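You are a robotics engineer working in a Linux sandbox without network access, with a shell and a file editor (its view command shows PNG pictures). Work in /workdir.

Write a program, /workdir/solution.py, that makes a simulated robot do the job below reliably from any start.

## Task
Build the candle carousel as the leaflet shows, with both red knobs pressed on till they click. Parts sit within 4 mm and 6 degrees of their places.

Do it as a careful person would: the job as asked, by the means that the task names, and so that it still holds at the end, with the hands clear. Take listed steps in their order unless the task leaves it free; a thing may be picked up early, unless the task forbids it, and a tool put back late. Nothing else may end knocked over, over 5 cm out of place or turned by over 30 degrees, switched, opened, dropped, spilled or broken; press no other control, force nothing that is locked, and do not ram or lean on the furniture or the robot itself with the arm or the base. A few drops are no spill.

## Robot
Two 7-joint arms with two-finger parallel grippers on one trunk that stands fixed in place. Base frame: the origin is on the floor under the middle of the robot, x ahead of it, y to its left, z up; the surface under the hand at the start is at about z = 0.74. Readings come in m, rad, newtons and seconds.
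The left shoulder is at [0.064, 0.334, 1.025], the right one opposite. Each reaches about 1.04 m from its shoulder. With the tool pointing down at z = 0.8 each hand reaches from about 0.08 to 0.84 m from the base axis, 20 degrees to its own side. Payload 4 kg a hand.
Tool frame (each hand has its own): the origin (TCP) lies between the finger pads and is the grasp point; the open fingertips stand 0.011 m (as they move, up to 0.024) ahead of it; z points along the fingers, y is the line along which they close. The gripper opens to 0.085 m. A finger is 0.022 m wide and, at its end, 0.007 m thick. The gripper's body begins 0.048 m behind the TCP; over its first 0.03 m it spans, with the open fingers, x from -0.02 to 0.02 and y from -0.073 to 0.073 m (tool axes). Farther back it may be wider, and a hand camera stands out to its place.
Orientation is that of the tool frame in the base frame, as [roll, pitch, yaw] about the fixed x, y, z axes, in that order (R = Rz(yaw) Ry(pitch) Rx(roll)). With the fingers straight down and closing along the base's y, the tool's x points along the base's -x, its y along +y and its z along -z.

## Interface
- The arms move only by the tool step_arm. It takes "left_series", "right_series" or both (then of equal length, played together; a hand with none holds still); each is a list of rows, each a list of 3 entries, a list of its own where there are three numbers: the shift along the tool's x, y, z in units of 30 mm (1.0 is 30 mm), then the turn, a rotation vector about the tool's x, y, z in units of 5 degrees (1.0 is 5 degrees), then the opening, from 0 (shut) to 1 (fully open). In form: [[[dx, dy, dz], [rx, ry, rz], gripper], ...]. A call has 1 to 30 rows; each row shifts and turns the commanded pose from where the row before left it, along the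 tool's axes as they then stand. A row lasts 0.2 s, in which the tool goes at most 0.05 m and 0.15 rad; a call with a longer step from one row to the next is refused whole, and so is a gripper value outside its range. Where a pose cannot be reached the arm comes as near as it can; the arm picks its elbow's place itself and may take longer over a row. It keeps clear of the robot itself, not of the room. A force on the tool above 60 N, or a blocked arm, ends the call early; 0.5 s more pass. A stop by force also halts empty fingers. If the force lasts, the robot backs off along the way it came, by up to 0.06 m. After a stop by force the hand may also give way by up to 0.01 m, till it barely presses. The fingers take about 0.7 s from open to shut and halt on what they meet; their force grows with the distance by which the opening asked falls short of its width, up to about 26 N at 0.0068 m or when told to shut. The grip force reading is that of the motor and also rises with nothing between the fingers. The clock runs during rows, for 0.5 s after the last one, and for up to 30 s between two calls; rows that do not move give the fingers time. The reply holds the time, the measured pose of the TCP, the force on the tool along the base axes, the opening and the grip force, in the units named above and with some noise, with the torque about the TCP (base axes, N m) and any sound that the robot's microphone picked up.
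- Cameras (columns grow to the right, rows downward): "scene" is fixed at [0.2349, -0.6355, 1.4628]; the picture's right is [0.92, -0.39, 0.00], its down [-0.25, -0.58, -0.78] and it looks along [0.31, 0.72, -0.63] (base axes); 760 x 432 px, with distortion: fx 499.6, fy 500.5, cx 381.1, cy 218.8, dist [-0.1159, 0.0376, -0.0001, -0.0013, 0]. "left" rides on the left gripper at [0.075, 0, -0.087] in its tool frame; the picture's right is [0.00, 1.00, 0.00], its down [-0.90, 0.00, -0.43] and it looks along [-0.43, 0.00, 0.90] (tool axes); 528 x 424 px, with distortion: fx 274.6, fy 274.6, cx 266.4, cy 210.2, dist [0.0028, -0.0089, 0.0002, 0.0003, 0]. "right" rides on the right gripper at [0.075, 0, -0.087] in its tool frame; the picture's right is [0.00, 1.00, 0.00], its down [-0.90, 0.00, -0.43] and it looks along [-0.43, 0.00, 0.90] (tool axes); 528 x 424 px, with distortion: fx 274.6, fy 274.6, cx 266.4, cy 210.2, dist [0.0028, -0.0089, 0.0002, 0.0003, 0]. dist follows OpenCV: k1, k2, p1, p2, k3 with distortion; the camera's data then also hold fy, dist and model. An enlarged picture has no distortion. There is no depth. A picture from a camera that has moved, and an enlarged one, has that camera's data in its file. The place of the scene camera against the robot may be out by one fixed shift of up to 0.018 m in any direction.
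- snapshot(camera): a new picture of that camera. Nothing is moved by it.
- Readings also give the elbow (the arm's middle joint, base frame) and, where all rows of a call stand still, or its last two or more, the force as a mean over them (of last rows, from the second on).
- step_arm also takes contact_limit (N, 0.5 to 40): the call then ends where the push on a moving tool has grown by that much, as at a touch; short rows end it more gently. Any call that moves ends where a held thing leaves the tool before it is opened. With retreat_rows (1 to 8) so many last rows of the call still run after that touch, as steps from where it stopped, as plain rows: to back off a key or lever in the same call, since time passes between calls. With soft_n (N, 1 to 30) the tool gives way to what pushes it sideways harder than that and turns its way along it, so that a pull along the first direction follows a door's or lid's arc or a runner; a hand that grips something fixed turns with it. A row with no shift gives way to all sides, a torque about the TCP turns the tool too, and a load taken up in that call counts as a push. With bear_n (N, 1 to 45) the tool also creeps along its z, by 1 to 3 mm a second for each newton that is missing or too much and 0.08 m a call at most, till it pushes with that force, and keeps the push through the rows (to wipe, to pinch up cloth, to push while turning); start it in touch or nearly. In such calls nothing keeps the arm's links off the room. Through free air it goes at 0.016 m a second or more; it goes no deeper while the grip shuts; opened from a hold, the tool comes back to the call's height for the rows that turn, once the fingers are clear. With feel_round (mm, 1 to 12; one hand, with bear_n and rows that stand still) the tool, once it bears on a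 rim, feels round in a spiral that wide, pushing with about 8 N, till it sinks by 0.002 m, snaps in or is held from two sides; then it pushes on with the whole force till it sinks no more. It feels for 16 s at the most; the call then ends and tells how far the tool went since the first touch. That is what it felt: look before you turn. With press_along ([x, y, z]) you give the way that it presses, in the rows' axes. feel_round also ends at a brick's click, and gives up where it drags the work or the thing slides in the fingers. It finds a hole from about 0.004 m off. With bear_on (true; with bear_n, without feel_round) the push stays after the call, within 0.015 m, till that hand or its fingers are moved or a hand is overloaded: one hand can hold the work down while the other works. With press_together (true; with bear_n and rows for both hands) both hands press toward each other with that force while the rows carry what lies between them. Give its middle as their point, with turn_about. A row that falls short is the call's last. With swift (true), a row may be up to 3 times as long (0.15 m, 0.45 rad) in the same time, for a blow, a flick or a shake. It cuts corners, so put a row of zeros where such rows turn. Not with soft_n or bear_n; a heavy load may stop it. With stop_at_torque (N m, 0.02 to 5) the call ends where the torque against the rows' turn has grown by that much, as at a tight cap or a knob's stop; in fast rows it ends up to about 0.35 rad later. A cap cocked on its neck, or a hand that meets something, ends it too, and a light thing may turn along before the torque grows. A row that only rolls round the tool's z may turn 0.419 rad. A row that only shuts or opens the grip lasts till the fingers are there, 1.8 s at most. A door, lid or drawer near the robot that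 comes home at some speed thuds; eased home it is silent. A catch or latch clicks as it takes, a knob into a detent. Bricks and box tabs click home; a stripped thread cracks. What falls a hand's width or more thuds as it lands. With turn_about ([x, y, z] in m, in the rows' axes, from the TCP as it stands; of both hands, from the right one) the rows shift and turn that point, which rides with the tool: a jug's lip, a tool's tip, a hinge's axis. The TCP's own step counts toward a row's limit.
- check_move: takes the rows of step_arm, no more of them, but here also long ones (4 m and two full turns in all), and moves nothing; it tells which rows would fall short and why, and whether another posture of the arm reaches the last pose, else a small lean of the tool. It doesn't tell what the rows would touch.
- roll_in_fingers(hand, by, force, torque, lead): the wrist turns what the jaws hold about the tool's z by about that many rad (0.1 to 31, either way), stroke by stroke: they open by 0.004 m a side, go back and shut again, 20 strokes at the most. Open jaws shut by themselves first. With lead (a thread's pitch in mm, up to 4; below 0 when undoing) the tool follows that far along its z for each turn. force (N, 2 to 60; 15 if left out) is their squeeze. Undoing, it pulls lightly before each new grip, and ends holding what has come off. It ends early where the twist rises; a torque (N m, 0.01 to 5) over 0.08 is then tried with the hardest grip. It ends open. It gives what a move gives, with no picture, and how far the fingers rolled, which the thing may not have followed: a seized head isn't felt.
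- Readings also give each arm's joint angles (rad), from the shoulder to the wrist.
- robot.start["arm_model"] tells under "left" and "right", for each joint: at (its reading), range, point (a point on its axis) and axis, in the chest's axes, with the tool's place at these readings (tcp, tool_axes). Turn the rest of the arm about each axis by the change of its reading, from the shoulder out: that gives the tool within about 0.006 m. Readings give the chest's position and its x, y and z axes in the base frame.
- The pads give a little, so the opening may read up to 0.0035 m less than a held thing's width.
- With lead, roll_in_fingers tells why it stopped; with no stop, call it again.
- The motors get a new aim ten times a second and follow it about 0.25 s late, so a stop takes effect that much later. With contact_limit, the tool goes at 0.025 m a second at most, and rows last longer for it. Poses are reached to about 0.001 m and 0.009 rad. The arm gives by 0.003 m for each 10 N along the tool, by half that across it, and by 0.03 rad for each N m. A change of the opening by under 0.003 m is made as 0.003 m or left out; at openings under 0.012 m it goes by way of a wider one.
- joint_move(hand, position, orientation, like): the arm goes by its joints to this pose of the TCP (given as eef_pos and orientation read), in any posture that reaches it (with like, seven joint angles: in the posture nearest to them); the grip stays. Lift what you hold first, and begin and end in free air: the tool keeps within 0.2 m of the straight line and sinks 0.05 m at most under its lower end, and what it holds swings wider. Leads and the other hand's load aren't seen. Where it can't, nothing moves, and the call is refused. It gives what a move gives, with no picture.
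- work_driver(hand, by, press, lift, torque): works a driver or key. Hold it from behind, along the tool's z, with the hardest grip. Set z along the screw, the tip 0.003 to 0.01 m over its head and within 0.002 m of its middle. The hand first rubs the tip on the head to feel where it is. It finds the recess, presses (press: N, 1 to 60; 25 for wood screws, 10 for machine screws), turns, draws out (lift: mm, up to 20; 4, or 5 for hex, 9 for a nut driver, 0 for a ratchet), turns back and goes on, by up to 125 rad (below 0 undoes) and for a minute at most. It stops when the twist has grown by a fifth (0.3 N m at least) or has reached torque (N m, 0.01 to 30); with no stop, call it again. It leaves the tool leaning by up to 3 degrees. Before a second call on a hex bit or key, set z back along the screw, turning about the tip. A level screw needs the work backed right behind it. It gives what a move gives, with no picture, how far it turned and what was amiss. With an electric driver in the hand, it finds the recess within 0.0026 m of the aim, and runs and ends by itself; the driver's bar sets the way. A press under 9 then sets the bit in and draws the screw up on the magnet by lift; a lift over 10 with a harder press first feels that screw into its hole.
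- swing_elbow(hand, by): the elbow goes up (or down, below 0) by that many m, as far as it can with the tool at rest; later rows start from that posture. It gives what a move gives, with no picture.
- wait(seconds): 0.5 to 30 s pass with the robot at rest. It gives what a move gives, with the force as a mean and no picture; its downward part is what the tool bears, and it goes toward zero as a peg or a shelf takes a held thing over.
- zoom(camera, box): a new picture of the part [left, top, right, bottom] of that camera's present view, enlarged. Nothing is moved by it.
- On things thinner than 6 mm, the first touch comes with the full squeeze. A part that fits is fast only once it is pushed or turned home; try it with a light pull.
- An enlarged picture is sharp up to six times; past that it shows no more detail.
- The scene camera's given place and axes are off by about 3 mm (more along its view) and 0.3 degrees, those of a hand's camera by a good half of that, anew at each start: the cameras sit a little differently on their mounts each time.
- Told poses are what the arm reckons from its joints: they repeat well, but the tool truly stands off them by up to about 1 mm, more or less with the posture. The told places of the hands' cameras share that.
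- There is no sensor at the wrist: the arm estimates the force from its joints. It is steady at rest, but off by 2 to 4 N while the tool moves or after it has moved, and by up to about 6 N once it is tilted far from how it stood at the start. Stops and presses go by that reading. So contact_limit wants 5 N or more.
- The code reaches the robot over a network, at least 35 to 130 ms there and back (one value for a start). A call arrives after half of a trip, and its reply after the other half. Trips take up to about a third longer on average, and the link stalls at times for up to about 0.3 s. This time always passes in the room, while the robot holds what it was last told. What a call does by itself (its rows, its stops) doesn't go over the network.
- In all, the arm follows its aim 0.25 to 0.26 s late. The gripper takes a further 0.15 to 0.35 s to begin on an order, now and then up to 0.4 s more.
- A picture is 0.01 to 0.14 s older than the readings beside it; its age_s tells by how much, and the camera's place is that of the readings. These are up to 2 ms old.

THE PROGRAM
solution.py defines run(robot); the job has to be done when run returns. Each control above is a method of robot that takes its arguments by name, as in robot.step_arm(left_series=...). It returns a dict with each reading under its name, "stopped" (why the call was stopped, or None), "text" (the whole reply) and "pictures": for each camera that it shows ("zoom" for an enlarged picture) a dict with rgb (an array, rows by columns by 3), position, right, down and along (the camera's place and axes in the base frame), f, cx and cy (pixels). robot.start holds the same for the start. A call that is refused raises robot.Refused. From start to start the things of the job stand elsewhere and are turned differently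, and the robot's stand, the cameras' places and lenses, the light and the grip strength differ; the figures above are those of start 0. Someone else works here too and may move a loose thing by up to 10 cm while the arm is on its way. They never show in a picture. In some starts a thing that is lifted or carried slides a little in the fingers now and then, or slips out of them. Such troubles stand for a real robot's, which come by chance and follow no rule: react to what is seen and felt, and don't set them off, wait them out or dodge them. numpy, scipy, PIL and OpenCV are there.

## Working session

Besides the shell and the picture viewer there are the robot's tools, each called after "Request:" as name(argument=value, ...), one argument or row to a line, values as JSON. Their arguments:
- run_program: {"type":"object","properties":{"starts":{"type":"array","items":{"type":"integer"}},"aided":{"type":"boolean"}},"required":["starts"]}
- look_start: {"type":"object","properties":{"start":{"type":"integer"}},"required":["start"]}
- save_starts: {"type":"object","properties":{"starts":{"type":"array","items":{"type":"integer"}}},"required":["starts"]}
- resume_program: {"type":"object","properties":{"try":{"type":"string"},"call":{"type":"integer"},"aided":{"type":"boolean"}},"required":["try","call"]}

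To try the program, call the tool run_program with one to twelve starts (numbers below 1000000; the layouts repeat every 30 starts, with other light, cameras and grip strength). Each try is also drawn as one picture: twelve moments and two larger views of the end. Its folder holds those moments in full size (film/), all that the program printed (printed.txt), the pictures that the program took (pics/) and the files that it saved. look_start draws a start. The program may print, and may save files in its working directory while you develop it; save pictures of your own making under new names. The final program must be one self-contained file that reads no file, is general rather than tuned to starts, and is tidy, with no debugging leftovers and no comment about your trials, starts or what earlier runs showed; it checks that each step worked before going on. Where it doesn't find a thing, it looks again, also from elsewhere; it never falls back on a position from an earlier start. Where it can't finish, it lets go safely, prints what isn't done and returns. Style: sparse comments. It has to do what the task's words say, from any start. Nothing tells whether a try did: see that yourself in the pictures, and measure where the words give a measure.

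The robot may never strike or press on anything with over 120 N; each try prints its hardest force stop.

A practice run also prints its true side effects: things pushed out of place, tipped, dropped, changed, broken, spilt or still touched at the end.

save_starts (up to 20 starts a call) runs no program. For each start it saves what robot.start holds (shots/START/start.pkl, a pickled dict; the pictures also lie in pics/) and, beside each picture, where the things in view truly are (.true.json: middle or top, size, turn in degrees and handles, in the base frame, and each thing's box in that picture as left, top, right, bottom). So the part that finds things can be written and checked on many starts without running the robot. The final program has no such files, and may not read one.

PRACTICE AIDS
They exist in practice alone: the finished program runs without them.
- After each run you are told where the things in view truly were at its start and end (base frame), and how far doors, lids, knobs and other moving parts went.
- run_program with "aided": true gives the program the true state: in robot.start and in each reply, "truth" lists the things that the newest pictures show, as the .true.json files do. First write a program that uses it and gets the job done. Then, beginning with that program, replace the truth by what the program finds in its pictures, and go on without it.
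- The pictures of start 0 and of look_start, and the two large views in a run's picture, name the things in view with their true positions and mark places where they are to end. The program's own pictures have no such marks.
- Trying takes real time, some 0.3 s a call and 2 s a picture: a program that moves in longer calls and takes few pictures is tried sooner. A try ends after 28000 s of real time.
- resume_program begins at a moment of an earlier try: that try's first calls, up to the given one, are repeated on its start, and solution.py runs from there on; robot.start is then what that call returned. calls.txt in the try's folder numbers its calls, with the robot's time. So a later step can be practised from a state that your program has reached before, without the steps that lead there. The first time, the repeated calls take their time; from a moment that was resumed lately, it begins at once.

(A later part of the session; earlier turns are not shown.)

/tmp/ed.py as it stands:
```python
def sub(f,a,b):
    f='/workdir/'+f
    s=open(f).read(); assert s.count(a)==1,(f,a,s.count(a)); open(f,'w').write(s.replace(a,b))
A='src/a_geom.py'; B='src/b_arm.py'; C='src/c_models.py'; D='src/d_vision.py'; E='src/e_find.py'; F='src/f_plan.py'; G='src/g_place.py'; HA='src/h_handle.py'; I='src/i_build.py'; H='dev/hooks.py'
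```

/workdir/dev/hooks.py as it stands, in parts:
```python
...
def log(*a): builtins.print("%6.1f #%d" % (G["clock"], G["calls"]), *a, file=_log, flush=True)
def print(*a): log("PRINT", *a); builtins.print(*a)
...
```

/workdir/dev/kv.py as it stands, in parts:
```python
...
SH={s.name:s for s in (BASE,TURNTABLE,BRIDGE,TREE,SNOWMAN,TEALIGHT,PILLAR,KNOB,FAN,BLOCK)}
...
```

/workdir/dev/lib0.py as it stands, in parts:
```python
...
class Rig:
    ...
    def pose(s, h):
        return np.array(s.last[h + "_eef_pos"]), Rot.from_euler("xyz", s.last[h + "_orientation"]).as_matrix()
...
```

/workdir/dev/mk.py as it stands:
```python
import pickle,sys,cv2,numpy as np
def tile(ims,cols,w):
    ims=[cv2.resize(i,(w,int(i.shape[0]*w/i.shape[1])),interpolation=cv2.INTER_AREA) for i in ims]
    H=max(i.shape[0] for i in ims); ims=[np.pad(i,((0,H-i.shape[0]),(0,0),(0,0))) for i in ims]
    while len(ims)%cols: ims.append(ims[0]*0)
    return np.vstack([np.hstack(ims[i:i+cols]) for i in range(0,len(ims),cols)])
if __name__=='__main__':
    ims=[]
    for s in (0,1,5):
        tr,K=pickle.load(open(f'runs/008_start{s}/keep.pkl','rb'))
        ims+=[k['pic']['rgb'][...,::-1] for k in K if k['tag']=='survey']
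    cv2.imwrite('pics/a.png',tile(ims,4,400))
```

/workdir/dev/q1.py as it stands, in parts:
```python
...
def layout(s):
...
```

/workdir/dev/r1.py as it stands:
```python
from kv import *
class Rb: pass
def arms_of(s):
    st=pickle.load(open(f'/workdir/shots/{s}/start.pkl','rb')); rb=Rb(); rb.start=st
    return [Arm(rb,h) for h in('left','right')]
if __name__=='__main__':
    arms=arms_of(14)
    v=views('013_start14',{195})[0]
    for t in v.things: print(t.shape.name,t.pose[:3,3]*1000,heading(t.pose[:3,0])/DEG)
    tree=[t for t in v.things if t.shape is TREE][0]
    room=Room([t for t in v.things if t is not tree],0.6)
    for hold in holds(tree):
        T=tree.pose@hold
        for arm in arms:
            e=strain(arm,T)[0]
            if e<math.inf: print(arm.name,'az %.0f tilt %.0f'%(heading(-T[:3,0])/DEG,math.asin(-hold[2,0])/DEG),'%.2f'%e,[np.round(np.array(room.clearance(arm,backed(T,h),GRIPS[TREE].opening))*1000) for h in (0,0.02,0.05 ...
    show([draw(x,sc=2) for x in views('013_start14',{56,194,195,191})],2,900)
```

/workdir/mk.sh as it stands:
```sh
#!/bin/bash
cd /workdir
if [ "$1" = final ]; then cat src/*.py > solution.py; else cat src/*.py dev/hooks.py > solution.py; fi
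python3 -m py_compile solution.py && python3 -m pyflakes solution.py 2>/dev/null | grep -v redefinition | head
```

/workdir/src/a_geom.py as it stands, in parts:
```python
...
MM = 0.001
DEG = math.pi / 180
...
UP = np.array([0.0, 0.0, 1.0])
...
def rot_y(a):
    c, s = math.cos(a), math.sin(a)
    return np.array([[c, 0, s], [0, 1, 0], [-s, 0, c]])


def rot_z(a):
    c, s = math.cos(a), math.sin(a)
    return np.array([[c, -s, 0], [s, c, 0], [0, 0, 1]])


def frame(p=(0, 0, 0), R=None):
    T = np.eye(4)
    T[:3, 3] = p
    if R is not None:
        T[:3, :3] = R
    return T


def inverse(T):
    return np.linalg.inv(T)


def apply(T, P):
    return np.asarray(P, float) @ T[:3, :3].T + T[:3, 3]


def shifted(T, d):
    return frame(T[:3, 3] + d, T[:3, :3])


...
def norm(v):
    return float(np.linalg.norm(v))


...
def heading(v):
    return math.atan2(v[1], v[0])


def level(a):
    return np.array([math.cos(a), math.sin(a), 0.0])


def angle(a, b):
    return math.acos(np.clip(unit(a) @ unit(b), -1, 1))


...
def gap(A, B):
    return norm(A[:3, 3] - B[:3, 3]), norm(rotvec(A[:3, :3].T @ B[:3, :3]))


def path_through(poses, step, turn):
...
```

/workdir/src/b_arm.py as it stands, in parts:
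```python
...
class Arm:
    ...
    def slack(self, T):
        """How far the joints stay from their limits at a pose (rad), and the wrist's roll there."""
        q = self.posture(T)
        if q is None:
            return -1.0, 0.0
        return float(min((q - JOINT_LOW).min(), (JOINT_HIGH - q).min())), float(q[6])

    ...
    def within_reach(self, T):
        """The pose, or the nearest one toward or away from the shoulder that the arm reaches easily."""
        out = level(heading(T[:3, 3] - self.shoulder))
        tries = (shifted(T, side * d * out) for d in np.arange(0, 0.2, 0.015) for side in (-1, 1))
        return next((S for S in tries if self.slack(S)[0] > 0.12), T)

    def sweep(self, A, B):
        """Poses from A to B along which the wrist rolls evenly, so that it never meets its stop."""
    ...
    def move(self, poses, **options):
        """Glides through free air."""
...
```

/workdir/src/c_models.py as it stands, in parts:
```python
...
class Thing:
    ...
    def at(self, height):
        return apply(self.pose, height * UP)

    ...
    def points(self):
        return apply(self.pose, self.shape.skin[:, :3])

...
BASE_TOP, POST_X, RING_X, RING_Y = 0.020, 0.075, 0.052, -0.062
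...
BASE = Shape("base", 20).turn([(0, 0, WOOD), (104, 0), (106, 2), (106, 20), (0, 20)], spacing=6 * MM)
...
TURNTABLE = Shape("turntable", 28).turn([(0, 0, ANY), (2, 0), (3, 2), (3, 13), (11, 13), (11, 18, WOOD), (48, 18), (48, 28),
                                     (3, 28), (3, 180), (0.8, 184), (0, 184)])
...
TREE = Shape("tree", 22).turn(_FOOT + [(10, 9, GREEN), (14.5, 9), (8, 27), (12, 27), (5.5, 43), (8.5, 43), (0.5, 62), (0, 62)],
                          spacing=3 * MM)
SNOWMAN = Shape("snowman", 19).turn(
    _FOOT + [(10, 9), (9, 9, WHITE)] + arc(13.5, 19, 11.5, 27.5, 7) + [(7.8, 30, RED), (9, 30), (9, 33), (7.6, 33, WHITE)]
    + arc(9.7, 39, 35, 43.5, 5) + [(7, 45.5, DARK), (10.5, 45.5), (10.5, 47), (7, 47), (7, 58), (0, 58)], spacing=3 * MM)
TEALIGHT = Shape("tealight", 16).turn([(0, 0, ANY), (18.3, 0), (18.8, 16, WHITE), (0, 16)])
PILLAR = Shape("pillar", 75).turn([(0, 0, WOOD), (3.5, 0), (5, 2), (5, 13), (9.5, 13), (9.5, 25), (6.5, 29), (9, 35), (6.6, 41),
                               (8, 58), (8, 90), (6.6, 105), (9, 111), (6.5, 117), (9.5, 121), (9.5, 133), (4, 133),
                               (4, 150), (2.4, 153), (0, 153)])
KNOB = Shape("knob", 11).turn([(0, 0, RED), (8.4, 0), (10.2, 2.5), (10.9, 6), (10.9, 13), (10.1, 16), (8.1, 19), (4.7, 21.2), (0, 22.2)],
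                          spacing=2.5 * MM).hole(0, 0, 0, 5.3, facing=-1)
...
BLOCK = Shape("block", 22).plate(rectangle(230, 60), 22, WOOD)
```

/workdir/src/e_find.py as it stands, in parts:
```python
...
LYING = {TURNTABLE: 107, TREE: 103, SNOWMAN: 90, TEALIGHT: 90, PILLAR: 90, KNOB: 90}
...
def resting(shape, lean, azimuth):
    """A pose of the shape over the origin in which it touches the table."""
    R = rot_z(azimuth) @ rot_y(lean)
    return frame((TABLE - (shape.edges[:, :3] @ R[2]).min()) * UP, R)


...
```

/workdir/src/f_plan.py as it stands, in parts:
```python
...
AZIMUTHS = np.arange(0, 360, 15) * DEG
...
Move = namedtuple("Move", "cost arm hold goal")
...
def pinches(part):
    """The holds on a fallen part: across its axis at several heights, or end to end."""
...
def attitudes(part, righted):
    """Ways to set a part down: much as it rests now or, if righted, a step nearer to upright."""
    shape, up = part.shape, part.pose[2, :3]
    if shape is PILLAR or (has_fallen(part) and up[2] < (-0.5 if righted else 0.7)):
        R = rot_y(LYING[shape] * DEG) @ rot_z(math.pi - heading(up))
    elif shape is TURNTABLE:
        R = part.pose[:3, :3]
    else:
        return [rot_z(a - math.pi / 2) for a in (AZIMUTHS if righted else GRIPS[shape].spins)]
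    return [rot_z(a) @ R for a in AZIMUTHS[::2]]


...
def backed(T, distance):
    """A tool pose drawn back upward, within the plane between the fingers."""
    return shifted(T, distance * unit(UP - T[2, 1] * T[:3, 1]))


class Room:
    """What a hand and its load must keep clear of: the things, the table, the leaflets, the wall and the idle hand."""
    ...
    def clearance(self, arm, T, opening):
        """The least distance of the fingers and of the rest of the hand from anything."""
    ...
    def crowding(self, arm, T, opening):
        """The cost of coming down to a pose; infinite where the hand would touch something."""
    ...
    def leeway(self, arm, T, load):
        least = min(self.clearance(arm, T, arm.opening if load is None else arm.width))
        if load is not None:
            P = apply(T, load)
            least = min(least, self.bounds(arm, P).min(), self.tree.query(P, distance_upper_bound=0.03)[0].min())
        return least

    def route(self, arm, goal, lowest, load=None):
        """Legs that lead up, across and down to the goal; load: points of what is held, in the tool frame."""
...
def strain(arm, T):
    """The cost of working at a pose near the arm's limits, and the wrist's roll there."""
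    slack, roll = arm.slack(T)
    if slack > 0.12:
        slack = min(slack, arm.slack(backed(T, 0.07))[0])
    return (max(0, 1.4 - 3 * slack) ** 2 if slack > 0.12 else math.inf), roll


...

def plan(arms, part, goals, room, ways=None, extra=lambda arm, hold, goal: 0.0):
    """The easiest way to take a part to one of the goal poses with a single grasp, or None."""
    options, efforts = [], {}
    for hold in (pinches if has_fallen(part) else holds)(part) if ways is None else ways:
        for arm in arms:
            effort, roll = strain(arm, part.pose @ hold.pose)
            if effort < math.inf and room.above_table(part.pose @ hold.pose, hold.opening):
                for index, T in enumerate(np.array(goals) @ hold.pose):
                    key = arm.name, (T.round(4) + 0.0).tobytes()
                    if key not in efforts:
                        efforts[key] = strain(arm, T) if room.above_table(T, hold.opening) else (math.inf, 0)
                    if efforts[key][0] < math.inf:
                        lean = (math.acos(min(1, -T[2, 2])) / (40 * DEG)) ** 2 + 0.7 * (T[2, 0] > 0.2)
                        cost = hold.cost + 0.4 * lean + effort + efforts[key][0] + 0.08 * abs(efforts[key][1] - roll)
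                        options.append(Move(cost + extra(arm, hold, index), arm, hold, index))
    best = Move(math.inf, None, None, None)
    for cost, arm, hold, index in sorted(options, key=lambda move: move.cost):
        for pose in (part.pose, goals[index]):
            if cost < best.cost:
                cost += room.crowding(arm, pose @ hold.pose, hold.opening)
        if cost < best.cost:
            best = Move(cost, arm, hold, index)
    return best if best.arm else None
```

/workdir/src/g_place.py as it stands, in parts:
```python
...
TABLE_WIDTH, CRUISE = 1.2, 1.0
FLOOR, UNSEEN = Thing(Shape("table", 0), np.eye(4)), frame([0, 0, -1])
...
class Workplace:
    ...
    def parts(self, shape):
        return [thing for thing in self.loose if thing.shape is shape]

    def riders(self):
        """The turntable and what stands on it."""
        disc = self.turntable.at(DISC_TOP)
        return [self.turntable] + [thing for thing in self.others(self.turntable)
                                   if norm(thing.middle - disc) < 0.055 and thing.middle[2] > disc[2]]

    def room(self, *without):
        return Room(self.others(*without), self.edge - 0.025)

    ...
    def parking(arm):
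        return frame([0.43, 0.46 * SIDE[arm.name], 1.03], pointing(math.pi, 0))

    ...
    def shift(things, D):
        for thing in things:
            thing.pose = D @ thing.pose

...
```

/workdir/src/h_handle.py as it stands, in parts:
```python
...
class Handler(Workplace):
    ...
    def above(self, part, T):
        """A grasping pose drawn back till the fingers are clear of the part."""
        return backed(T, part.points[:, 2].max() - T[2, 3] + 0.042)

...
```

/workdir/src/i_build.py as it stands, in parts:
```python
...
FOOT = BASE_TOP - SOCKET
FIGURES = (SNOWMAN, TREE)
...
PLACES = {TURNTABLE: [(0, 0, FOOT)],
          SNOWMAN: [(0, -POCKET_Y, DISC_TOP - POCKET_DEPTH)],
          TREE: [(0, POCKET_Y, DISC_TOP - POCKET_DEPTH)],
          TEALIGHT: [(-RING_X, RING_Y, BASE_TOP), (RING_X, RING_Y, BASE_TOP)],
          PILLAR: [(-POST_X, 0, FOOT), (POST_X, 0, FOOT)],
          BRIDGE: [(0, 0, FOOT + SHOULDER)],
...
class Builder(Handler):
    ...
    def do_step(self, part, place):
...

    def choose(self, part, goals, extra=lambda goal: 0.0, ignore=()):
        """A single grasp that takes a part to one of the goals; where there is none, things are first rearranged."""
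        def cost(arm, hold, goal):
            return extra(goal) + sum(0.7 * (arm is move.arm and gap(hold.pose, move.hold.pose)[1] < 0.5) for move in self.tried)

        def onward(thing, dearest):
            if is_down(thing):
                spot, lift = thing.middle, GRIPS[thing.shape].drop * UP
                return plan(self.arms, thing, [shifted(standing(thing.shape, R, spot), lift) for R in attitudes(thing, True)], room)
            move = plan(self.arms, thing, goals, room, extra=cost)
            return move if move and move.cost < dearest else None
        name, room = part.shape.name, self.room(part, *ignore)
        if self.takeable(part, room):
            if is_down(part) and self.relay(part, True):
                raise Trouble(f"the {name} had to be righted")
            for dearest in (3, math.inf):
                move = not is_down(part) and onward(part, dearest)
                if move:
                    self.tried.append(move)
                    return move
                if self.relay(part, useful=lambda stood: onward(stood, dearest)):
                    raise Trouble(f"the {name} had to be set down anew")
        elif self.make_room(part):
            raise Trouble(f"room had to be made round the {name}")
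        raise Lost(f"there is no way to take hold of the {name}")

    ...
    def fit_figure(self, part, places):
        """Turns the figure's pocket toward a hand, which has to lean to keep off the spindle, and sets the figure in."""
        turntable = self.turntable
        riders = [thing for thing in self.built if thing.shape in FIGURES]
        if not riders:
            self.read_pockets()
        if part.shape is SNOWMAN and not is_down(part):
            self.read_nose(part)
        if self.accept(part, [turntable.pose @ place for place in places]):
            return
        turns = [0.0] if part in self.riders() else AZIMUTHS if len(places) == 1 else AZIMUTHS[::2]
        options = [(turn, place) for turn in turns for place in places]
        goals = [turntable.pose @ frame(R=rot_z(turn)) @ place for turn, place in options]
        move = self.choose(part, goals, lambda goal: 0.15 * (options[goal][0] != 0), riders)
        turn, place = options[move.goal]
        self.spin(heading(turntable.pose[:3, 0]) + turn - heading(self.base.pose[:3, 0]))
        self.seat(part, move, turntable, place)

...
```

```bash
cd /workdir; cat > /tmp/e6.py <<'EOF'
from ed import *
sub(F, '''def plan(arms, part, goals, room, ways=None, extra=lambda arm, hold, goal: 0.0):
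    """The easiest way to take a part to one of the goal poses with a single grasp, or None."""
    options, efforts = [], {}
''', '''def plan(arms, part, goals, room, ways=None, tolls=0.0, tried=()):
    """The easiest way to take a part to one of the goal poses with a single grasp, or None.

    tolls: a cost for each goal; tried: moves that have failed and are better not repeated."""
    options, efforts, tolls = [], {}, tolls + np.zeros(len(goals))
''')
sub(F, '''hold.opening):
                for index, T in''', '''hold.opening):
                effort += sum(0.7 for move in tried if arm is move.arm and gap(hold.pose, move.hold.pose)[1] < 0.5)
                for index, T in''')
sub(F, "Move(cost + extra(arm, hold, index), arm, hold, index)", "Move(cost + tolls[index], arm, hold, index)")
sub(I, "def choose(self, part, goals, extra=lambda goal: 0.0, ignore=()):", "def choose(self, part, goals, tolls=0.0, ignore=()):")
sub(I, '''        def cost(arm, hold, goal):
            return extra(goal) + sum(0.7 * (arm is move.arm and gap(hold.pose, move.hold.pose)[1] < 0.5) for move in self.tried)

''', '')
sub(I, "plan(self.arms, thing, goals, room, extra=cost)", "plan(self.arms, thing, goals, room, tolls=tolls, tried=self.tried)")
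sub(I, "lambda goal: 0.15 * (options[goal][0] != 0), riders)", "np.array([0.15 * (turn != 0) for turn, _ in options]), riders)")
EOF
PYTHONPATH=/tmp python3 /tmp/e6.py; ./mk.sh; cd dev; cat > r4.py <<'EOF'
from r1 import *
import io,contextlib
class Sim(Builder):
    def __init__(s,arms,built,loose,edge=0.62):
        s.arms,s.built,s.loose,s.edge,s.block_moved,s.fast,s.tried,s.failures,s.log=arms,built,loose,edge,False,[],[],Counter(),[]
        s.turntable=[t for t in built+loose if t.shape is TURNTABLE][0]
    def carry(s,part,move,carrier,local,entry):
        arm=move.arm; h=move.hold; T=part.pose@h.pose
        arm.opening=h.opening; arm.commanded=s.parking(arm); arm.width=arm.opening
        s.room().route(arm,s.above(part,T),CRUISE)
        arm.commanded=shifted(backed(T,0.015),0.02*UP); arm.width=h.width
        G=carrier.pose@local@h.pose
        s.room(part).route(arm,shifted(G,(entry+0.022)*UP),arm.commanded[2,3],apply(inverse(h.pose),part.shape.skin[::3,:3]))
        s.log.append('%s %s %.0f>%.0f h%.0f w%.0f c%.1f'%('seat' if carrier is not FLOOR else 'up' if local[2,2]>0.9 else 'lay',arm.name[0],angle(-T[:3,2],UP)/DEG,angle(-G[:3,2],UP)/DEG,h.pose[2,3]*1000,h.width*1000,h.cost))
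        part.pose=carrier.pose@local; arm.commanded=s.parking(arm); arm.clicked=True
    def confirm(s,*a): pass
    def read_nose(s,*a): pass
    def read_pockets(s,*a): pass
    def grasp(s,arm,part,hold): s.log.append('slide'); arm.glide=lambda *a,**k:None
    def let_go(s,*a): pass
    def spin(s,yaw):
        r=s.riders(); s.shift(r,s.base.pose@frame(FOOT*UP,rot_z(yaw))@inverse(r[0].pose))
    def attempt(s,part,place):
        errs=[]
        for i in range(6):
            n=len(s.log)
            try: s.do_step(part,place); return 'ok'
            except Trouble as e:
                errs.append(str(e))
                if isinstance(e,Lost): break
                if 'free way' in str(e): s.log.append('NOWAY')
        return 'FAIL '+errs[-1]
EOF
cat > r5.py <<'EOF'
from r4 import *
import q1
def stage(s,upto):
    arms,things=q1.layout(s); things=[Thing(SH[t.shape.name],t.pose) for t in things]
    base=[t for t in things if t.shape is BASE][0]
    if not any(t.shape is TURNTABLE for t in things): return None,None
    S=Sim(arms_of(s),[base],[t for t in things if t is not base],max(0.62,max(t.points[:,1].max() for t in things)+0.04))
    for sh,pl in PLACES.items():
        if sh is upto: return S,pl
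        for p in pl:
            if S.parts(sh): t=S.parts(sh)[0]; t.pose=base.pose@frame(np.array(p)+(sh in FIGURES)*FOOT*UP); S.loose.remove(t); S.built.append(t)
def case(seed,it):
    rng=np.random.default_rng([seed,it])
    sh,lean=[(PILLAR,90),(TURNTABLE,107),(TREE,103),(SNOWMAN,95),(KNOB,rng.uniform(75,110)),(KNOB,170),(TEALIGHT,90),(KNOB,0)][it%8]
    on=(it//8)%2
    s=int(rng.integers(20)); S,pl=stage(s,sh)
    if not S or not S.parts(sh) or not S.parts(BLOCK): return
    p=S.parts(sh)[0]; o=p.pose[:3,3].copy(); tree=S.room(p,*([S.base] if on else [])).tree
    for _ in range(2999):
        T=resting(sh,lean*DEG,rng.uniform(0,6.3)); c=o+rng.uniform()*(S.base.middle-o)+rng.normal(size=3)*0.05
        if on: c=S.base.middle+level(rng.uniform(0,6.3))*rng.uniform(0.0,0.095); T=shifted(T,BASE_TOP*UP)
        p.pose=shifted(T,(c-apply(T,sh.middle*UP))*[1,1,0]); Q=p.points
        d=tree.query(Q)[0].min()
        if on and d>0.003 and Q[:,0].max()<0.77 and (sh is not TURNTABLE or norm((p.at(0.02)-S.base.middle)[:2])<0.09): break
        if not on and d>0.004 and Q[:,0].min()>0.4 and Q[:,0].max()<0.76 and norm((p.middle-S.base.middle)[:2])>0.11 and (abs(apply(inverse(S.parts(BLOCK)[0].pose),p.middle))[:2]>[.115,.03]).any(): break
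    else: return
    return S,p,frame(pl[int(rng.integers(len(pl)))]),'%d %s %.0f %s s%d %s az%.0f gap%.0f'%(it,sh.name,lean,'ON' if on else 'table',s,(p.middle*1000).round(),heading(p.pose[:3,2])/DEG,d*1000)
if __name__=='__main__':
    its=eval(sys.argv[2]); 
    for it in (range(its) if isinstance(its,int) else its):
        c=case(int(sys.argv[1]),it)
        if c:
            S,p,place,text=c; t0=time.time(); r=S.attempt(p,place)
            print(text,r,S.log[:5],'%.0fs'%(time.time()-t0),flush=True)
EOF
export OMP_NUM_THREADS=1; (timeout 560 python3 r5.py 1 48 > r5.log 2>&1 &) ; timeout 560 python3 r5.py 2 48 > r5b.log 2>&1; cat r5.log r5b.log | cut -c1-230
```

```text
0 pillar 90 table s15 [685.  67. 750.] az-120 gap13 ok ['seat r 45>45 h85 w16 c0.8'] 0s
1 turntable 107 table s7 [ 558. -545.  787.] az-79 gap81 ok ['seat r 49>60 h81 w6 c0.4'] 1s
2 tree 103 table s18 [ 431. -273.  753.] az-32 gap45 ok ['up r 43>60 h37 w24 c0.5', 'seat r 35>35 h44 w24 c0.0'] 4s
3 snowman 95 table s16 [532. -92. 753.] az179 gap8 ok ['up l 50>45 h31 w27 c0.3', 'seat r 35>35 h35 w27 c0.0'] 5s
4 knob 89 table s7 [ 616. -407.  751.] az-178 gap4 ok ['up r 29>60 h20 w22 c0.7', 'seat r 15>15 h28 w22 c0.0'] 0s
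5 knob 170 table s7 [ 529. -224.  751.] az-46 gap91 ok ['lay r 35>45 h-3 w22 c0.4', 'up r 45>45 h25 w22 c0.7', 'seat l 15>15 h28 w22 c0.0'] 1s
6 tealight 90 table s11 [ 504. -220.  759.] az90 gap31 ok ['up l 45>45 h23 w38 c0.7', 'seat l 0>0 h28 w38 c0.0'] 1s
7 knob 0 table s10 [ 478. -254.  751.] az0 gap144 ok ['seat r 0>0 h26 w22 c0.0'] 0s
8 pillar 90 ON s15 [647. 123. 770.] az-115 gap10 ok ['seat r 45>45 h138 w19 c0.8'] 0s
9 turntable 107 ON s18 [624.  14. 807.] az133 gap83 ok ['seat r 47>60 h81 w6 c0.2'] 1s
10 tree 103 ON s2 [703. 125. 773.] az95 gap8 FAIL there is no way to take hold of the tree [] 12s
11 snowman 95 ON s14 [643.  74. 773.] az150 gap20 ok ['up r 35>60 h26 w27 c1.1', 'seat l 35>35 h35 w27 c0.0'] 4s
12 knob 99 ON s19 [536.  59. 771.] az13 gap6 ok ['lay l 51>60 h-6 w22 c1.1', 'up l 45>45 h25 w22 c0.7', 'seat l 0>0 h26 w22 c0.0'] 4s
13 knob 170 ON s6 [533.   0. 771.] az-26 gap14 FAIL there is no way to take hold of the knob [] 7s
14 tealight 90 ON s15 [537. 118. 779.] az-47 gap16 ok ['lay r 21>21 h5 w38 c0.5', 'up r 45>45 h23 w38 c0.7', 'seat l 15>15 h30 w38 c0.0'] 3s
16 pillar 90 table s10 [657. -68. 750.] az-168 gap6 ok ['slide', 'lay r 15>15 h127 w19 c0.9', 'seat l 30>60 h84 w16 c0.6'] 6s
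17 turntable 107 table s11 [ 611. -207.  787.] az157 gap5 ok ['seat l 47>60 h81 w6 c0.2'] 1s
18 tree 103 table s7 [ 645. -168.  753.] az-23 gap26 ok ['lay l 17>17 h7 w29 c0.2', 'up l 43>60 h37 w24 c0.5', 'seat l 35>35 h44 w24 c0.0'] 5s
19 snowman 95 table s2 [ 526. -233.  753.] az-95 gap78 ok ['up r 50>45 h31 w27 c0.3', 'seat l 35>35 h35 w27 c0.0'] 1s
20 knob 96 table s15 [504.  64. 751.] az162 gap25 ok ['up r 51>45 h25 w22 c1.0', 'seat l 0>0 h26 w22 c0.0'] 0s
21 knob 170 table s16 [516. -93. 751.] az154 gap31 ok ['lay r 35>45 h-3 w22 c0.4', 'up r 45>45 h25 w22 c0.7', 'seat l 0>0 h26 w22 c0.0'] 1s
23 knob 0 table s16 [ 605. -174.  751.] az0 gap11 ok ['seat r 0>0 h26 w22 c0.0'] 0s
24 pillar 90 ON s15 [663. 115. 770.] az-135 gap31 ok ['seat l 45>45 h138 w19 c0.8'] 1s
25 turntable 107 ON s12 [638.  66. 807.] az114 gap68 ok ['seat l 47>60 h81 w6 c0.2'] 1s
26 tree 103 ON s15 [669. 178. 773.] az-66 gap7 ok ['lay l 13>13 h31 w24 c1.1', 'up l 43>60 h37 w24 c0.5', 'seat l 35>35 h44 w24 c0.0'] 8s
27 snowman 95 ON s1 [704. -13. 773.] az-104 gap10 ok ['lay r 18>21 h35 w21 c0.9', 'up r 45>45 h52 w21 c0.3', 'seat l 35>35 h35 w27 c0.0'] 7s
28 knob 98 ON s18 [594.  91. 771.] az-56 gap4 FAIL there is no way to take hold of the knob [] 16s
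29 knob 170 ON s2 [684.  89. 771.] az8 gap11 FAIL there is no way to take hold of the knob [] 72s
30 tealight 90 ON s4 [529.  86. 779.] az-39 gap33 ok ['lay r 15>15 h6 w38 c0.2', 'up l 45>45 h23 w38 c0.7', 'seat l 0>0 h28 w38 c0.0'] 2s
31 knob 0 ON s18 [664. -30. 771.] az0 gap8 FAIL there is no way to take hold of the knob [] 27s
32 pillar 90 table s8 [579. -23. 750.] az-11 gap9 ok ['seat r 15>75 h79 w16 c0.4'] 1s
33 turntable 107 table s8 [516.  24. 787.] az-131 gap9 ok ['seat l 49>60 h81 w6 c0.4'] 1s
34 tree 103 table s19 [ 467. -398.  753.] az-59 gap158 ok ['up r 43>60 h37 w24 c0.5', 'seat r 35>35 h44 w24 c0.0'] 3s
35 snowman 95 table s18 [ 449. -204.  753.] az150 gap41 ok ['up l 50>45 h31 w27 c0.3', 'seat r 35>35 h35 w27 c0.0'] 7s
36 knob 96 table s14 [ 554. -147.  751.] az74 gap44 ok ['lay r 9>15 h6 w22 c0.2', 'up r 45>45 h25 w22 c0.7', 'seat l 0>0 h26 w22 c0.0'] 2s
38 tealight 90 table s10 [528. 204. 759.] az54 gap60 ok ['up l 45>45 h23 w38 c0.7', 'seat l 15>15 h30 w38 c0.0'] 1s
39 knob 0 table s18 [ 486. -132.  751.] az0 gap88 ok ['seat r 0>0 h26 w22 c0.0'] 0s
40 pillar 90 ON s12 [705.  35. 770.] az59 gap12 ok ['lay r 15>15 h14 w19 c0.7', 'seat l 45>45 h138 w19 c0.8'] 2s
41 turntable 107 ON s5 [627. -77. 807.] az-160 gap35 ok ['seat l 47>60 h81 w6 c0.2'] 1s
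42 tree 103 ON s8 [577.  44. 773.] az-96 gap10 ok ['up r 43>60 h23 w29 c0.7', 'seat l 35>35 h44 w24 c0.0'] 5s
43 snowman 95 ON s10 [686.   7. 773.] az-122 gap5 ok ['up r 50>45 h55 w21 c0.7', 'seat l 35>35 h35 w27 c0.0'] 4s
44 knob 107 ON s19 [687.  11. 771.] az-101 gap15 FAIL there is no way to take hold of the knob [] 12s
45 knob 170 ON s18 [541.  29. 771.] az-136 gap15 ok ['lay l 50>30 h-0 w22 c0.5', 'up r 45>45 h25 w22 c0.7', 'seat l 0>0 h26 w22 c0.0'] 1s
46 tealight 90 ON s19 [548.  -8. 779.] az-99 gap18 ok ['up r 45>45 h23 w38 c0.7', 'seat r 15>15 h30 w38 c0.0'] 1s
47 knob 0 ON s17 [691.  -2. 771.] az0 gap31 FAIL there is no way to take hold of the knob [] 19s
0 pillar 90 table s2 [723. -78. 750.] az-66 gap54 ok ['lay l 15>15 h14 w19 c0.4', 'seat r 45>45 h138 w19 c0.8'] 1s
1 turntable 107 table s6 [ 605. -149.  787.] az-104 gap22 ok ['seat r 47>60 h81 w6 c0.2'] 1s
2 tree 103 table s4 [ 601. -146.  753.] az-167 gap34 ok ['up l 43>60 h37 w24 c0.5', 'seat l 35>35 h44 w24 c0.0'] 6s
3 snowman 95 table s5 [ 500. -167.  753.] az-166 gap22 ok ['up l 50>45 h55 w21 c0.7', 'seat l 35>35 h35 w27 c0.0'] 5s
4 knob 93 table s9 [486. -98. 751.] az133 gap39 ok ['up r 48>45 h25 w22 c0.8', 'seat r 0>0 h26 w22 c0.0'] 0s
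6 tealight 90 table s13 [571. 222. 759.] az144 gap12 ok ['up l 47>45 h23 w38 c0.9', 'seat r 15>15 h30 w38 c0.0'] 1s
7 knob 0 table s17 [506. -54. 751.] az0 gap63 ok ['seat l 15>15 h28 w22 c0.0'] 0s
8 pillar 90 ON s17 [714.  19. 770.] az71 gap35 ok ['lay r 15>15 h14 w19 c0.4', 'seat l 45>45 h138 w19 c0.8'] 2s
9 turntable 107 ON s19 [644.  67. 807.] az93 gap36 ok ['seat l 47>60 h126 w6 c0.2'] 1s
10 tree 103 ON s11 [562.  77. 773.] az114 gap15 ok ['up l 43>60 h37 w24 c0.5', 'seat l 35>35 h44 w24 c0.0'] 4s
11 snowman 95 ON s12 [574. 112. 773.] az62 gap26 ok ['up l 50>45 h49 w21 c0.7', 'seat r 35>35 h35 w27 c0.0'] 5s
12 knob 103 ON s11 [695. -32. 771.] az124 gap32 FAIL there is no way to take hold of the knob [] 12s
13 knob 170 ON s14 [673.  15. 771.] az127 gap21 FAIL there is no way to take hold of the knob [] 8s
14 tealight 90 ON s2 [610. 208. 779.] az-107 gap17 ok ['lay l 15>15 h6 w38 c0.2', 'up l 30>60 h22 w38 c1.1', 'seat l 15>15 h30 w38 c0.0'] 2s
15 knob 0 ON s14 [635.  78. 771.] az0 gap22 FAIL the left hand finds no free way ['NOWAY', 'NOWAY', 'NOWAY', 'NOWAY', 'NOWAY'] 11s
16 pillar 90 table s10 [534. -27. 750.] az133 gap11 ok ['seat r 45>45 h138 w19 c0.8'] 0s
17 turntable 107 table s10 [581. -87. 787.] az13 gap12 ok ['lay r 2>2 h72 w6 c0.2', 'seat r 32>75 h78 w6 c0.2'] 2s
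18 tree 103 table s1 [ 544. -256.  753.] az-82 gap74 ok ['up r 43>60 h37 w24 c0.5', 'seat r 35>35 h44 w24 c0.0'] 4s
19 snowman 95 table s4 [586. -78. 753.] az-17 gap39 ok ['up r 20>75 h44 w21 c0.3', 'seat l 35>35 h35 w27 c0.0'] 4s
20 knob 86 table s6 [ 458. -113.  751.] az-66 gap95 ok ['up r 41>45 h24 w22 c0.6', 'seat r 0>0 h26 w22 c0.0'] 0s
21 knob 170 table s10 [ 493. -132.  751.] az-41 gap113 ok ['lay r 50>30 h-0 w22 c0.6', 'up r 45>45 h25 w22 c0.7', 'seat r 0>0 h26 w22 c0.0'] 1s
22 tealight 90 table s17 [486.  94. 759.] az161 gap28 ok ['up r 45>45 h23 w38 c0.7', 'seat l 0>0 h28 w38 c0.0'] 1s
23 knob 0 table s14 [ 559. -280.  751.] az0 gap54 ok ['seat r 0>0 h26 w22 c0.0'] 0s
24 pillar 90 ON s4 [661. 156. 770.] az124 gap20 ok ['seat l 45>45 h85 w16 c0.8'] 0s
25 turntable 107 ON s2 [651.  90. 807.] az120 gap81 ok ['seat l 47>60 h81 w6 c0.2'] 0s
26 tree 103 ON s11 [583. 100. 773.] az127 gap11 ok ['up l 43>60 h23 w29 c0.7', 'seat l 35>35 h44 w24 c0.0'] 4s
27 snowman 95 ON s19 [642. -23. 773.] az168 gap4 FAIL the left hand finds no free way ['lay r 16>15 h29 w58 c1.0', 'NOWAY', 'NOWAY', 'NOWAY', 'NOWAY'] 4s
28 knob 87 ON s13 [687. 137. 771.] az-167 gap15 FAIL there is no way to take hold of the knob [] 9s
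30 tealight 90 ON s7 [546.  36. 779.] az42 gap23 ok ['up l 47>45 h23 w38 c0.9', 'seat l 0>0 h28 w38 c0.0'] 1s
31 knob 0 ON s1 [577. -66. 771.] az0 gap4 FAIL there is no way to take hold of the knob [] 37s
32 pillar 90 table s2 [657. -58. 750.] az-67 gap22 ok ['seat r 30>60 h84 w16 c0.6'] 1s
34 tree 103 table s18 [ 579. -316.  753.] az-13 gap4 ok ['lay r 22>22 h3 w29 c0.7', 'up r 43>60 h37 w24 c0.5', 'seat r 35>35 h44 w24 c0.0'] 6s
35 snowman 95 table s13 [435. -40. 753.] az-1 gap93 ok ['up r 35>60 h27 w27 c0.3', 'seat l 35>35 h35 w27 c0.0'] 3s
36 knob 77 table s1 [ 578. -390.  752.] az158 gap65 ok ['up r 17>60 h20 w22 c0.7', 'seat r 15>15 h28 w22 c0.0'] 0s
37 knob 170 table s3 [577. -76. 751.] az-170 gap66 ok ['lay l 50>30 h-0 w22 c0.6', 'lay l 0>0 h10 w22 c0.2', 'up l 30>60 h24 w22 c1.2', 'seat l 0>0 h26 w22 c0.0'] 2s
38 tealight 90 table s10 [531. 150. 759.] az-135 gap20 ok ['up l 45>45 h23 w38 c0.7', 'seat l 0>0 h28 w38 c0.0'] 1s
39 knob 0 table s15 [414. 123. 751.] az0 gap74 ok ['seat l 0>0 h26 w22 c0.0'] 0s
40 pillar 90 ON s1 [ 719. -108.  770.] az66 gap30 ok ['lay r 15>15 h14 w19 c0.4', 'seat l 45>45 h85 w16 c0.8'] 2s
41 turntable 107 ON s13 [620.  94. 807.] az137 gap61 ok ['seat r 47>60 h81 w6 c0.2'] 1s
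42 tree 103 ON s6 [718.  22. 773.] az-157 gap10 FAIL there is no way to take hold of the tree [] 9s
43 snowman 95 ON s12 [716.  52. 773.] az15 gap13 FAIL there is no way to take hold of the snowman [] 12s
44 knob 108 ON s5 [ 572. -133.  771.] az-60 gap9 FAIL there is no way to take hold of the knob [] 13s
45 knob 170 ON s1 [694. -46. 771.] az76 gap4 FAIL there is no way to take hold of the knob [] 58s
46 tealight 90 ON s15 [522. 166. 779.] az-152 gap8 ok ['up r 47>45 h23 w38 c0.9', 'seat l 15>15 h30 w38 c0.0'] 1s
47 knob 0 ON s18 [689.  68. 771.] az0 gap23 FAIL there is no way to take hold of the knob [] 19s
```

```bash
cd /workdir/dev; cat > r6.py <<'EOF'
from r5 import *
for seed,its in ((1,(10,13,28,29,31,44,47)),(2,(12,13,15,28,31,42,43,44,45,47))):
    for it in its:
        S,p,place,text=case(seed,it); room=S.room(p); n=[0,0,0,0]; ex=None
        for h in list(pinches(p)):
            T=p.pose@h.pose
            for arm in S.arms:
                if strain(arm,T)[0]==math.inf: continue
                n[0]+=1
                f,b=room.clearance(arm,T,h.opening)
                if f<0.8*MM or b<5*MM: continue
                n[1]+=1
                n[2]+=room.crowding(arm,T,h.opening)<math.inf
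                A=[T@frame(-d*UP) for d in (0.02,0.05,0.08)]
                if all(min(room.clearance(arm,X,h.opening))>3*MM for X in A) and strain(arm,A[-1])[0]<math.inf and room.crowding(arm,A[-1],h.opening)<math.inf: n[3]+=1; ex=(arm.name,round(angle(-T[:3,2],UP)/DEG))
        print(text,'rel',(apply(inverse(S.base.pose),p.middle)*1000).round(),n,ex,flush=True)
EOF
OMP_NUM_THREADS=1 python3 r6.py
```

```text
10 tree 103 ON s2 [703. 125. 773.] az95 gap8 rel [15. 67. 33.] [216, 0, 0, 0] None
13 knob 170 ON s6 [533.   0. 771.] az-26 gap14 rel [ 21. -92.  31.] [975, 474, np.int64(474), 468] ('right', 25)
28 knob 98 ON s18 [594.  91. 771.] az-56 gap4 rel [-71. -24.  31.] [155, 0, 0, 0] None
29 knob 170 ON s2 [684.  89. 771.] az8 gap11 rel [51. 48. 31.] [727, 0, 0, 0] None
31 knob 0 ON s18 [664. -30. 771.] az0 gap8 rel [54. 39. 31.] [820, 0, 0, 0] None
44 knob 107 ON s19 [687.  11. 771.] az-101 gap15 rel [40. 63. 31.] [106, 0, 0, 0] None
47 knob 0 ON s17 [691.  -2. 771.] az0 gap31 rel [75. 52. 31.] [691, 0, 0, 0] None
12 knob 103 ON s11 [695. -32. 771.] az124 gap32 rel [69. 59. 31.] [93, 0, 0, 0] None
13 knob 170 ON s14 [673.  15. 771.] az127 gap21 rel [-1. 80. 31.] [498, 21, np.int64(1), 0] None
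15 knob 0 ON s14 [635.  78. 771.] az0 gap22 rel [-66.  46.  31.] [927, 8, np.int64(8), 5] ('left', 30)
28 knob 87 ON s13 [687. 137. 771.] az-167 gap15 rel [-42.  62.  31.] [86, 0, 0, 0] None
31 knob 0 ON s1 [577. -66. 771.] az0 gap4 rel [ -9. -62.  31.] [1040, 0, 0, 0] None
42 tree 103 ON s6 [718.  22. 773.] az-157 gap10 rel [-8. 92. 33.] [153, 2, 0, 0] None
43 snowman 95 ON s12 [716.  52. 773.] az15 gap13 rel [-2. 81. 33.] [166, 0, 0, 0] None
44 knob 108 ON s5 [ 572. -133.  771.] az-60 gap9 rel [-72.  30.  31.] [143, 0, 0, 0] None
45 knob 170 ON s1 [694. -46. 771.] az76 gap4 rel [-33.  54.  31.] [551, 0, 0, 0] None
47 knob 0 ON s18 [689.  68. 771.] az0 gap23 rel [-43.  69.  31.] [619, 0, 0, 0] None
```

```bash
cd /workdir; cat > /tmp/e7.py <<'EOF'
from ed import *
sub(F, '''        R = rot_y(LYING[shape] * DEG) @ rot_z(math.pi - heading(up))
    elif shape is TURNTABLE:
        R = part.pose[:3, :3]
''', '''        rolls = math.pi - heading(up) + (AZIMUTHS[::2] if up[2] < -0.8 else np.zeros(1))
        turns = [rot_y(LYING[shape] * DEG) @ rot_z(roll) for roll in rolls]
    elif shape is TURNTABLE:
        turns = [part.pose[:3, :3]]
''')
sub(F, "return [rot_z(a) @ R for a in AZIMUTHS[::2]]", "return [rot_z(a) @ R for a in AZIMUTHS[::2] for R in turns]")
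EOF
PYTHONPATH=/tmp python3 /tmp/e7.py; cd dev; cat > r7.py <<'EOF'
from r5 import *
import kv
_r=Room.route
def route(self,arm,goal,lowest,load=None):
    try: return _r(self,arm,goal,lowest,load)
    except Trouble:
        s=arm.commanded
        print('NOWAY',arm.name,'load' if load is not None else 'empty',s[:3,3]*1000,s[:3,2],'->',goal[:3,3]*1000,goal[:3,2],'rolls %.2f %.2f'%(arm.slack(s)[1],arm.slack(goal)[1]))
        for height in (lowest,lowest+0.1,1.12):
            A,B=(arm.within_reach(shifted(T,max(0,height-T[2,3])*UP)) for T in (s,goal))
            for nm,path in (('up',path_through([s,A],0.02,0.1)),('down',path_through([goal,B],0.02,0.1)),('across',arm.sweep(A,B))):
                print('   %.2f'%height,nm,np.array([arm.slack(T)[0] for T in path]).min().round(2),(np.array([self.leeway(arm,T,load) for T in path])*1000).round())
        raise SystemExit
Room.route=route
for seed,it in eval(sys.argv[1]):
    S,p,place,text=case(seed,it)
    try: print(text,S.attempt(p,place),S.log)
    except SystemExit: print(text,S.log)
EOF
OMP_NUM_THREADS=1 python3 r7.py "[(2,15),(2,27),(1,13)]"
```

```text
NOWAY left empty [ 430.  460. 1030.] [ 0.  0. -1.] -> [637.921  84.078 823.95 ] [-0.258 -0.512 -0.819] rolls 0.34 -1.06
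   1.00 up 0.27 [62.]
   1.00 down 0.29 [ 5.  4.  2.  4. 16. 24. 26. 37. 52.]
   1.00 across 0.29 [ 76.  90. 104. 118. 130. 140. 150. 160. 150. 139. 128. 118. 112. 107. 101.  95.  88.  81.  74.  68.  61.  52.]
   1.10 up 0.24 [62. 62. 62. 62.]
   1.10 down 0.15 [  2.   0.  -2.  -3.   8.  23.  46.  49.  58.  77.  85.  88.  98. 107.]
   1.10 across 0.15 [ 76.  91. 105. 120. 130. 141. 151. 161. 166. 160. 153. 147. 141. 136. 131. 126. 121. 116. 112. 107.]
   1.12 up 0.24 [62. 62. 62. 62. 62.]
   1.12 down 0.13 [  2.  -1.  -3.  -4.   2.  17.  32.  53.  57.  65.  84.  94.  97. 101. 117. 121.]
   1.12 across 0.13 [ 76.  90. 104. 119. 129. 139. 149. 159. 167. 166. 162. 157. 153. 148. 143. 139. 134. 130. 125. 121.]
15 knob 0 ON s14 [635.  78. 771.] az0 gap22 []
NOWAY left empty [ 430.  460. 1030.] [ 0.  0. -1.] -> [ 476.761 -305.502  807.6  ] [ 0.707 -0.183 -0.683] rolls 0.34 -2.22
   1.00 up 0.27 [62.]
   1.00 down 0.74 [ 35.  31.  12.   6.   1.  -4.  -4. -11. -11. -11.]
   1.00 across 0.13 [ 81. 100. 118. 137. 156. 175. 194. 214. 233. 251. 252. 253. 253. 252. 251. 251. 250. 249. 248. 248. 247. 246. 246. 245. 245. 241. 222. 202. 183. 164. 145. 125. 106.  88.  69.  49.  29.   9. -11.]
   1.10 up 0.24 [62. 62. 62. 62.]
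   1.10 down 0.67 [ 35.  31.  11.   6.  -1.  -4.  -4. -11. -11. -11. -11. -11. -11. -11. -11.]
   1.10 across 0.08 [ 81. 100. 119. 138. 157. 176. 195. 214. 234. 252. 252. 253. 254. 255. 256. 257. 258. 259. 260. 261. 262. 263. 265. 266. 261. 241. 222. 203. 183. 164. 145. 126. 107.  88.  69.  49.  29.   9. -11.]
   1.12 up 0.24 [62. 62. 62. 62. 62.]
   1.12 down 0.61 [ 35.  30.  11.   6.  -1.  -4.  -4. -11. -11. -11. -11. -11. -11. -11. -11. -11.]
   1.12 across 0.07 [ 81. 100. 119. 138. 157. 176. 195. 215. 234. 251. 252. 253. 254. 255. 256. 257. 258. 259. 260. 261. 262. 263. 265. 266. 261. 241. 222. 203. 183. 164. 145. 126. 107.  88.  69.  49.  29.   9. -11.]
27 snowman 95 ON s19 [642. -23. 773.] az168 gap4 ['lay r 16>15 h29 w58 c1.0']
13 knob 170 ON s6 [533.   0. 771.] az-26 gap14 ok ['lay r 40>60 h-6 w22 c0.4', 'up r 45>45 h25 w22 c0.8', 'seat r 0>0 h26 w22 c0.0']
```

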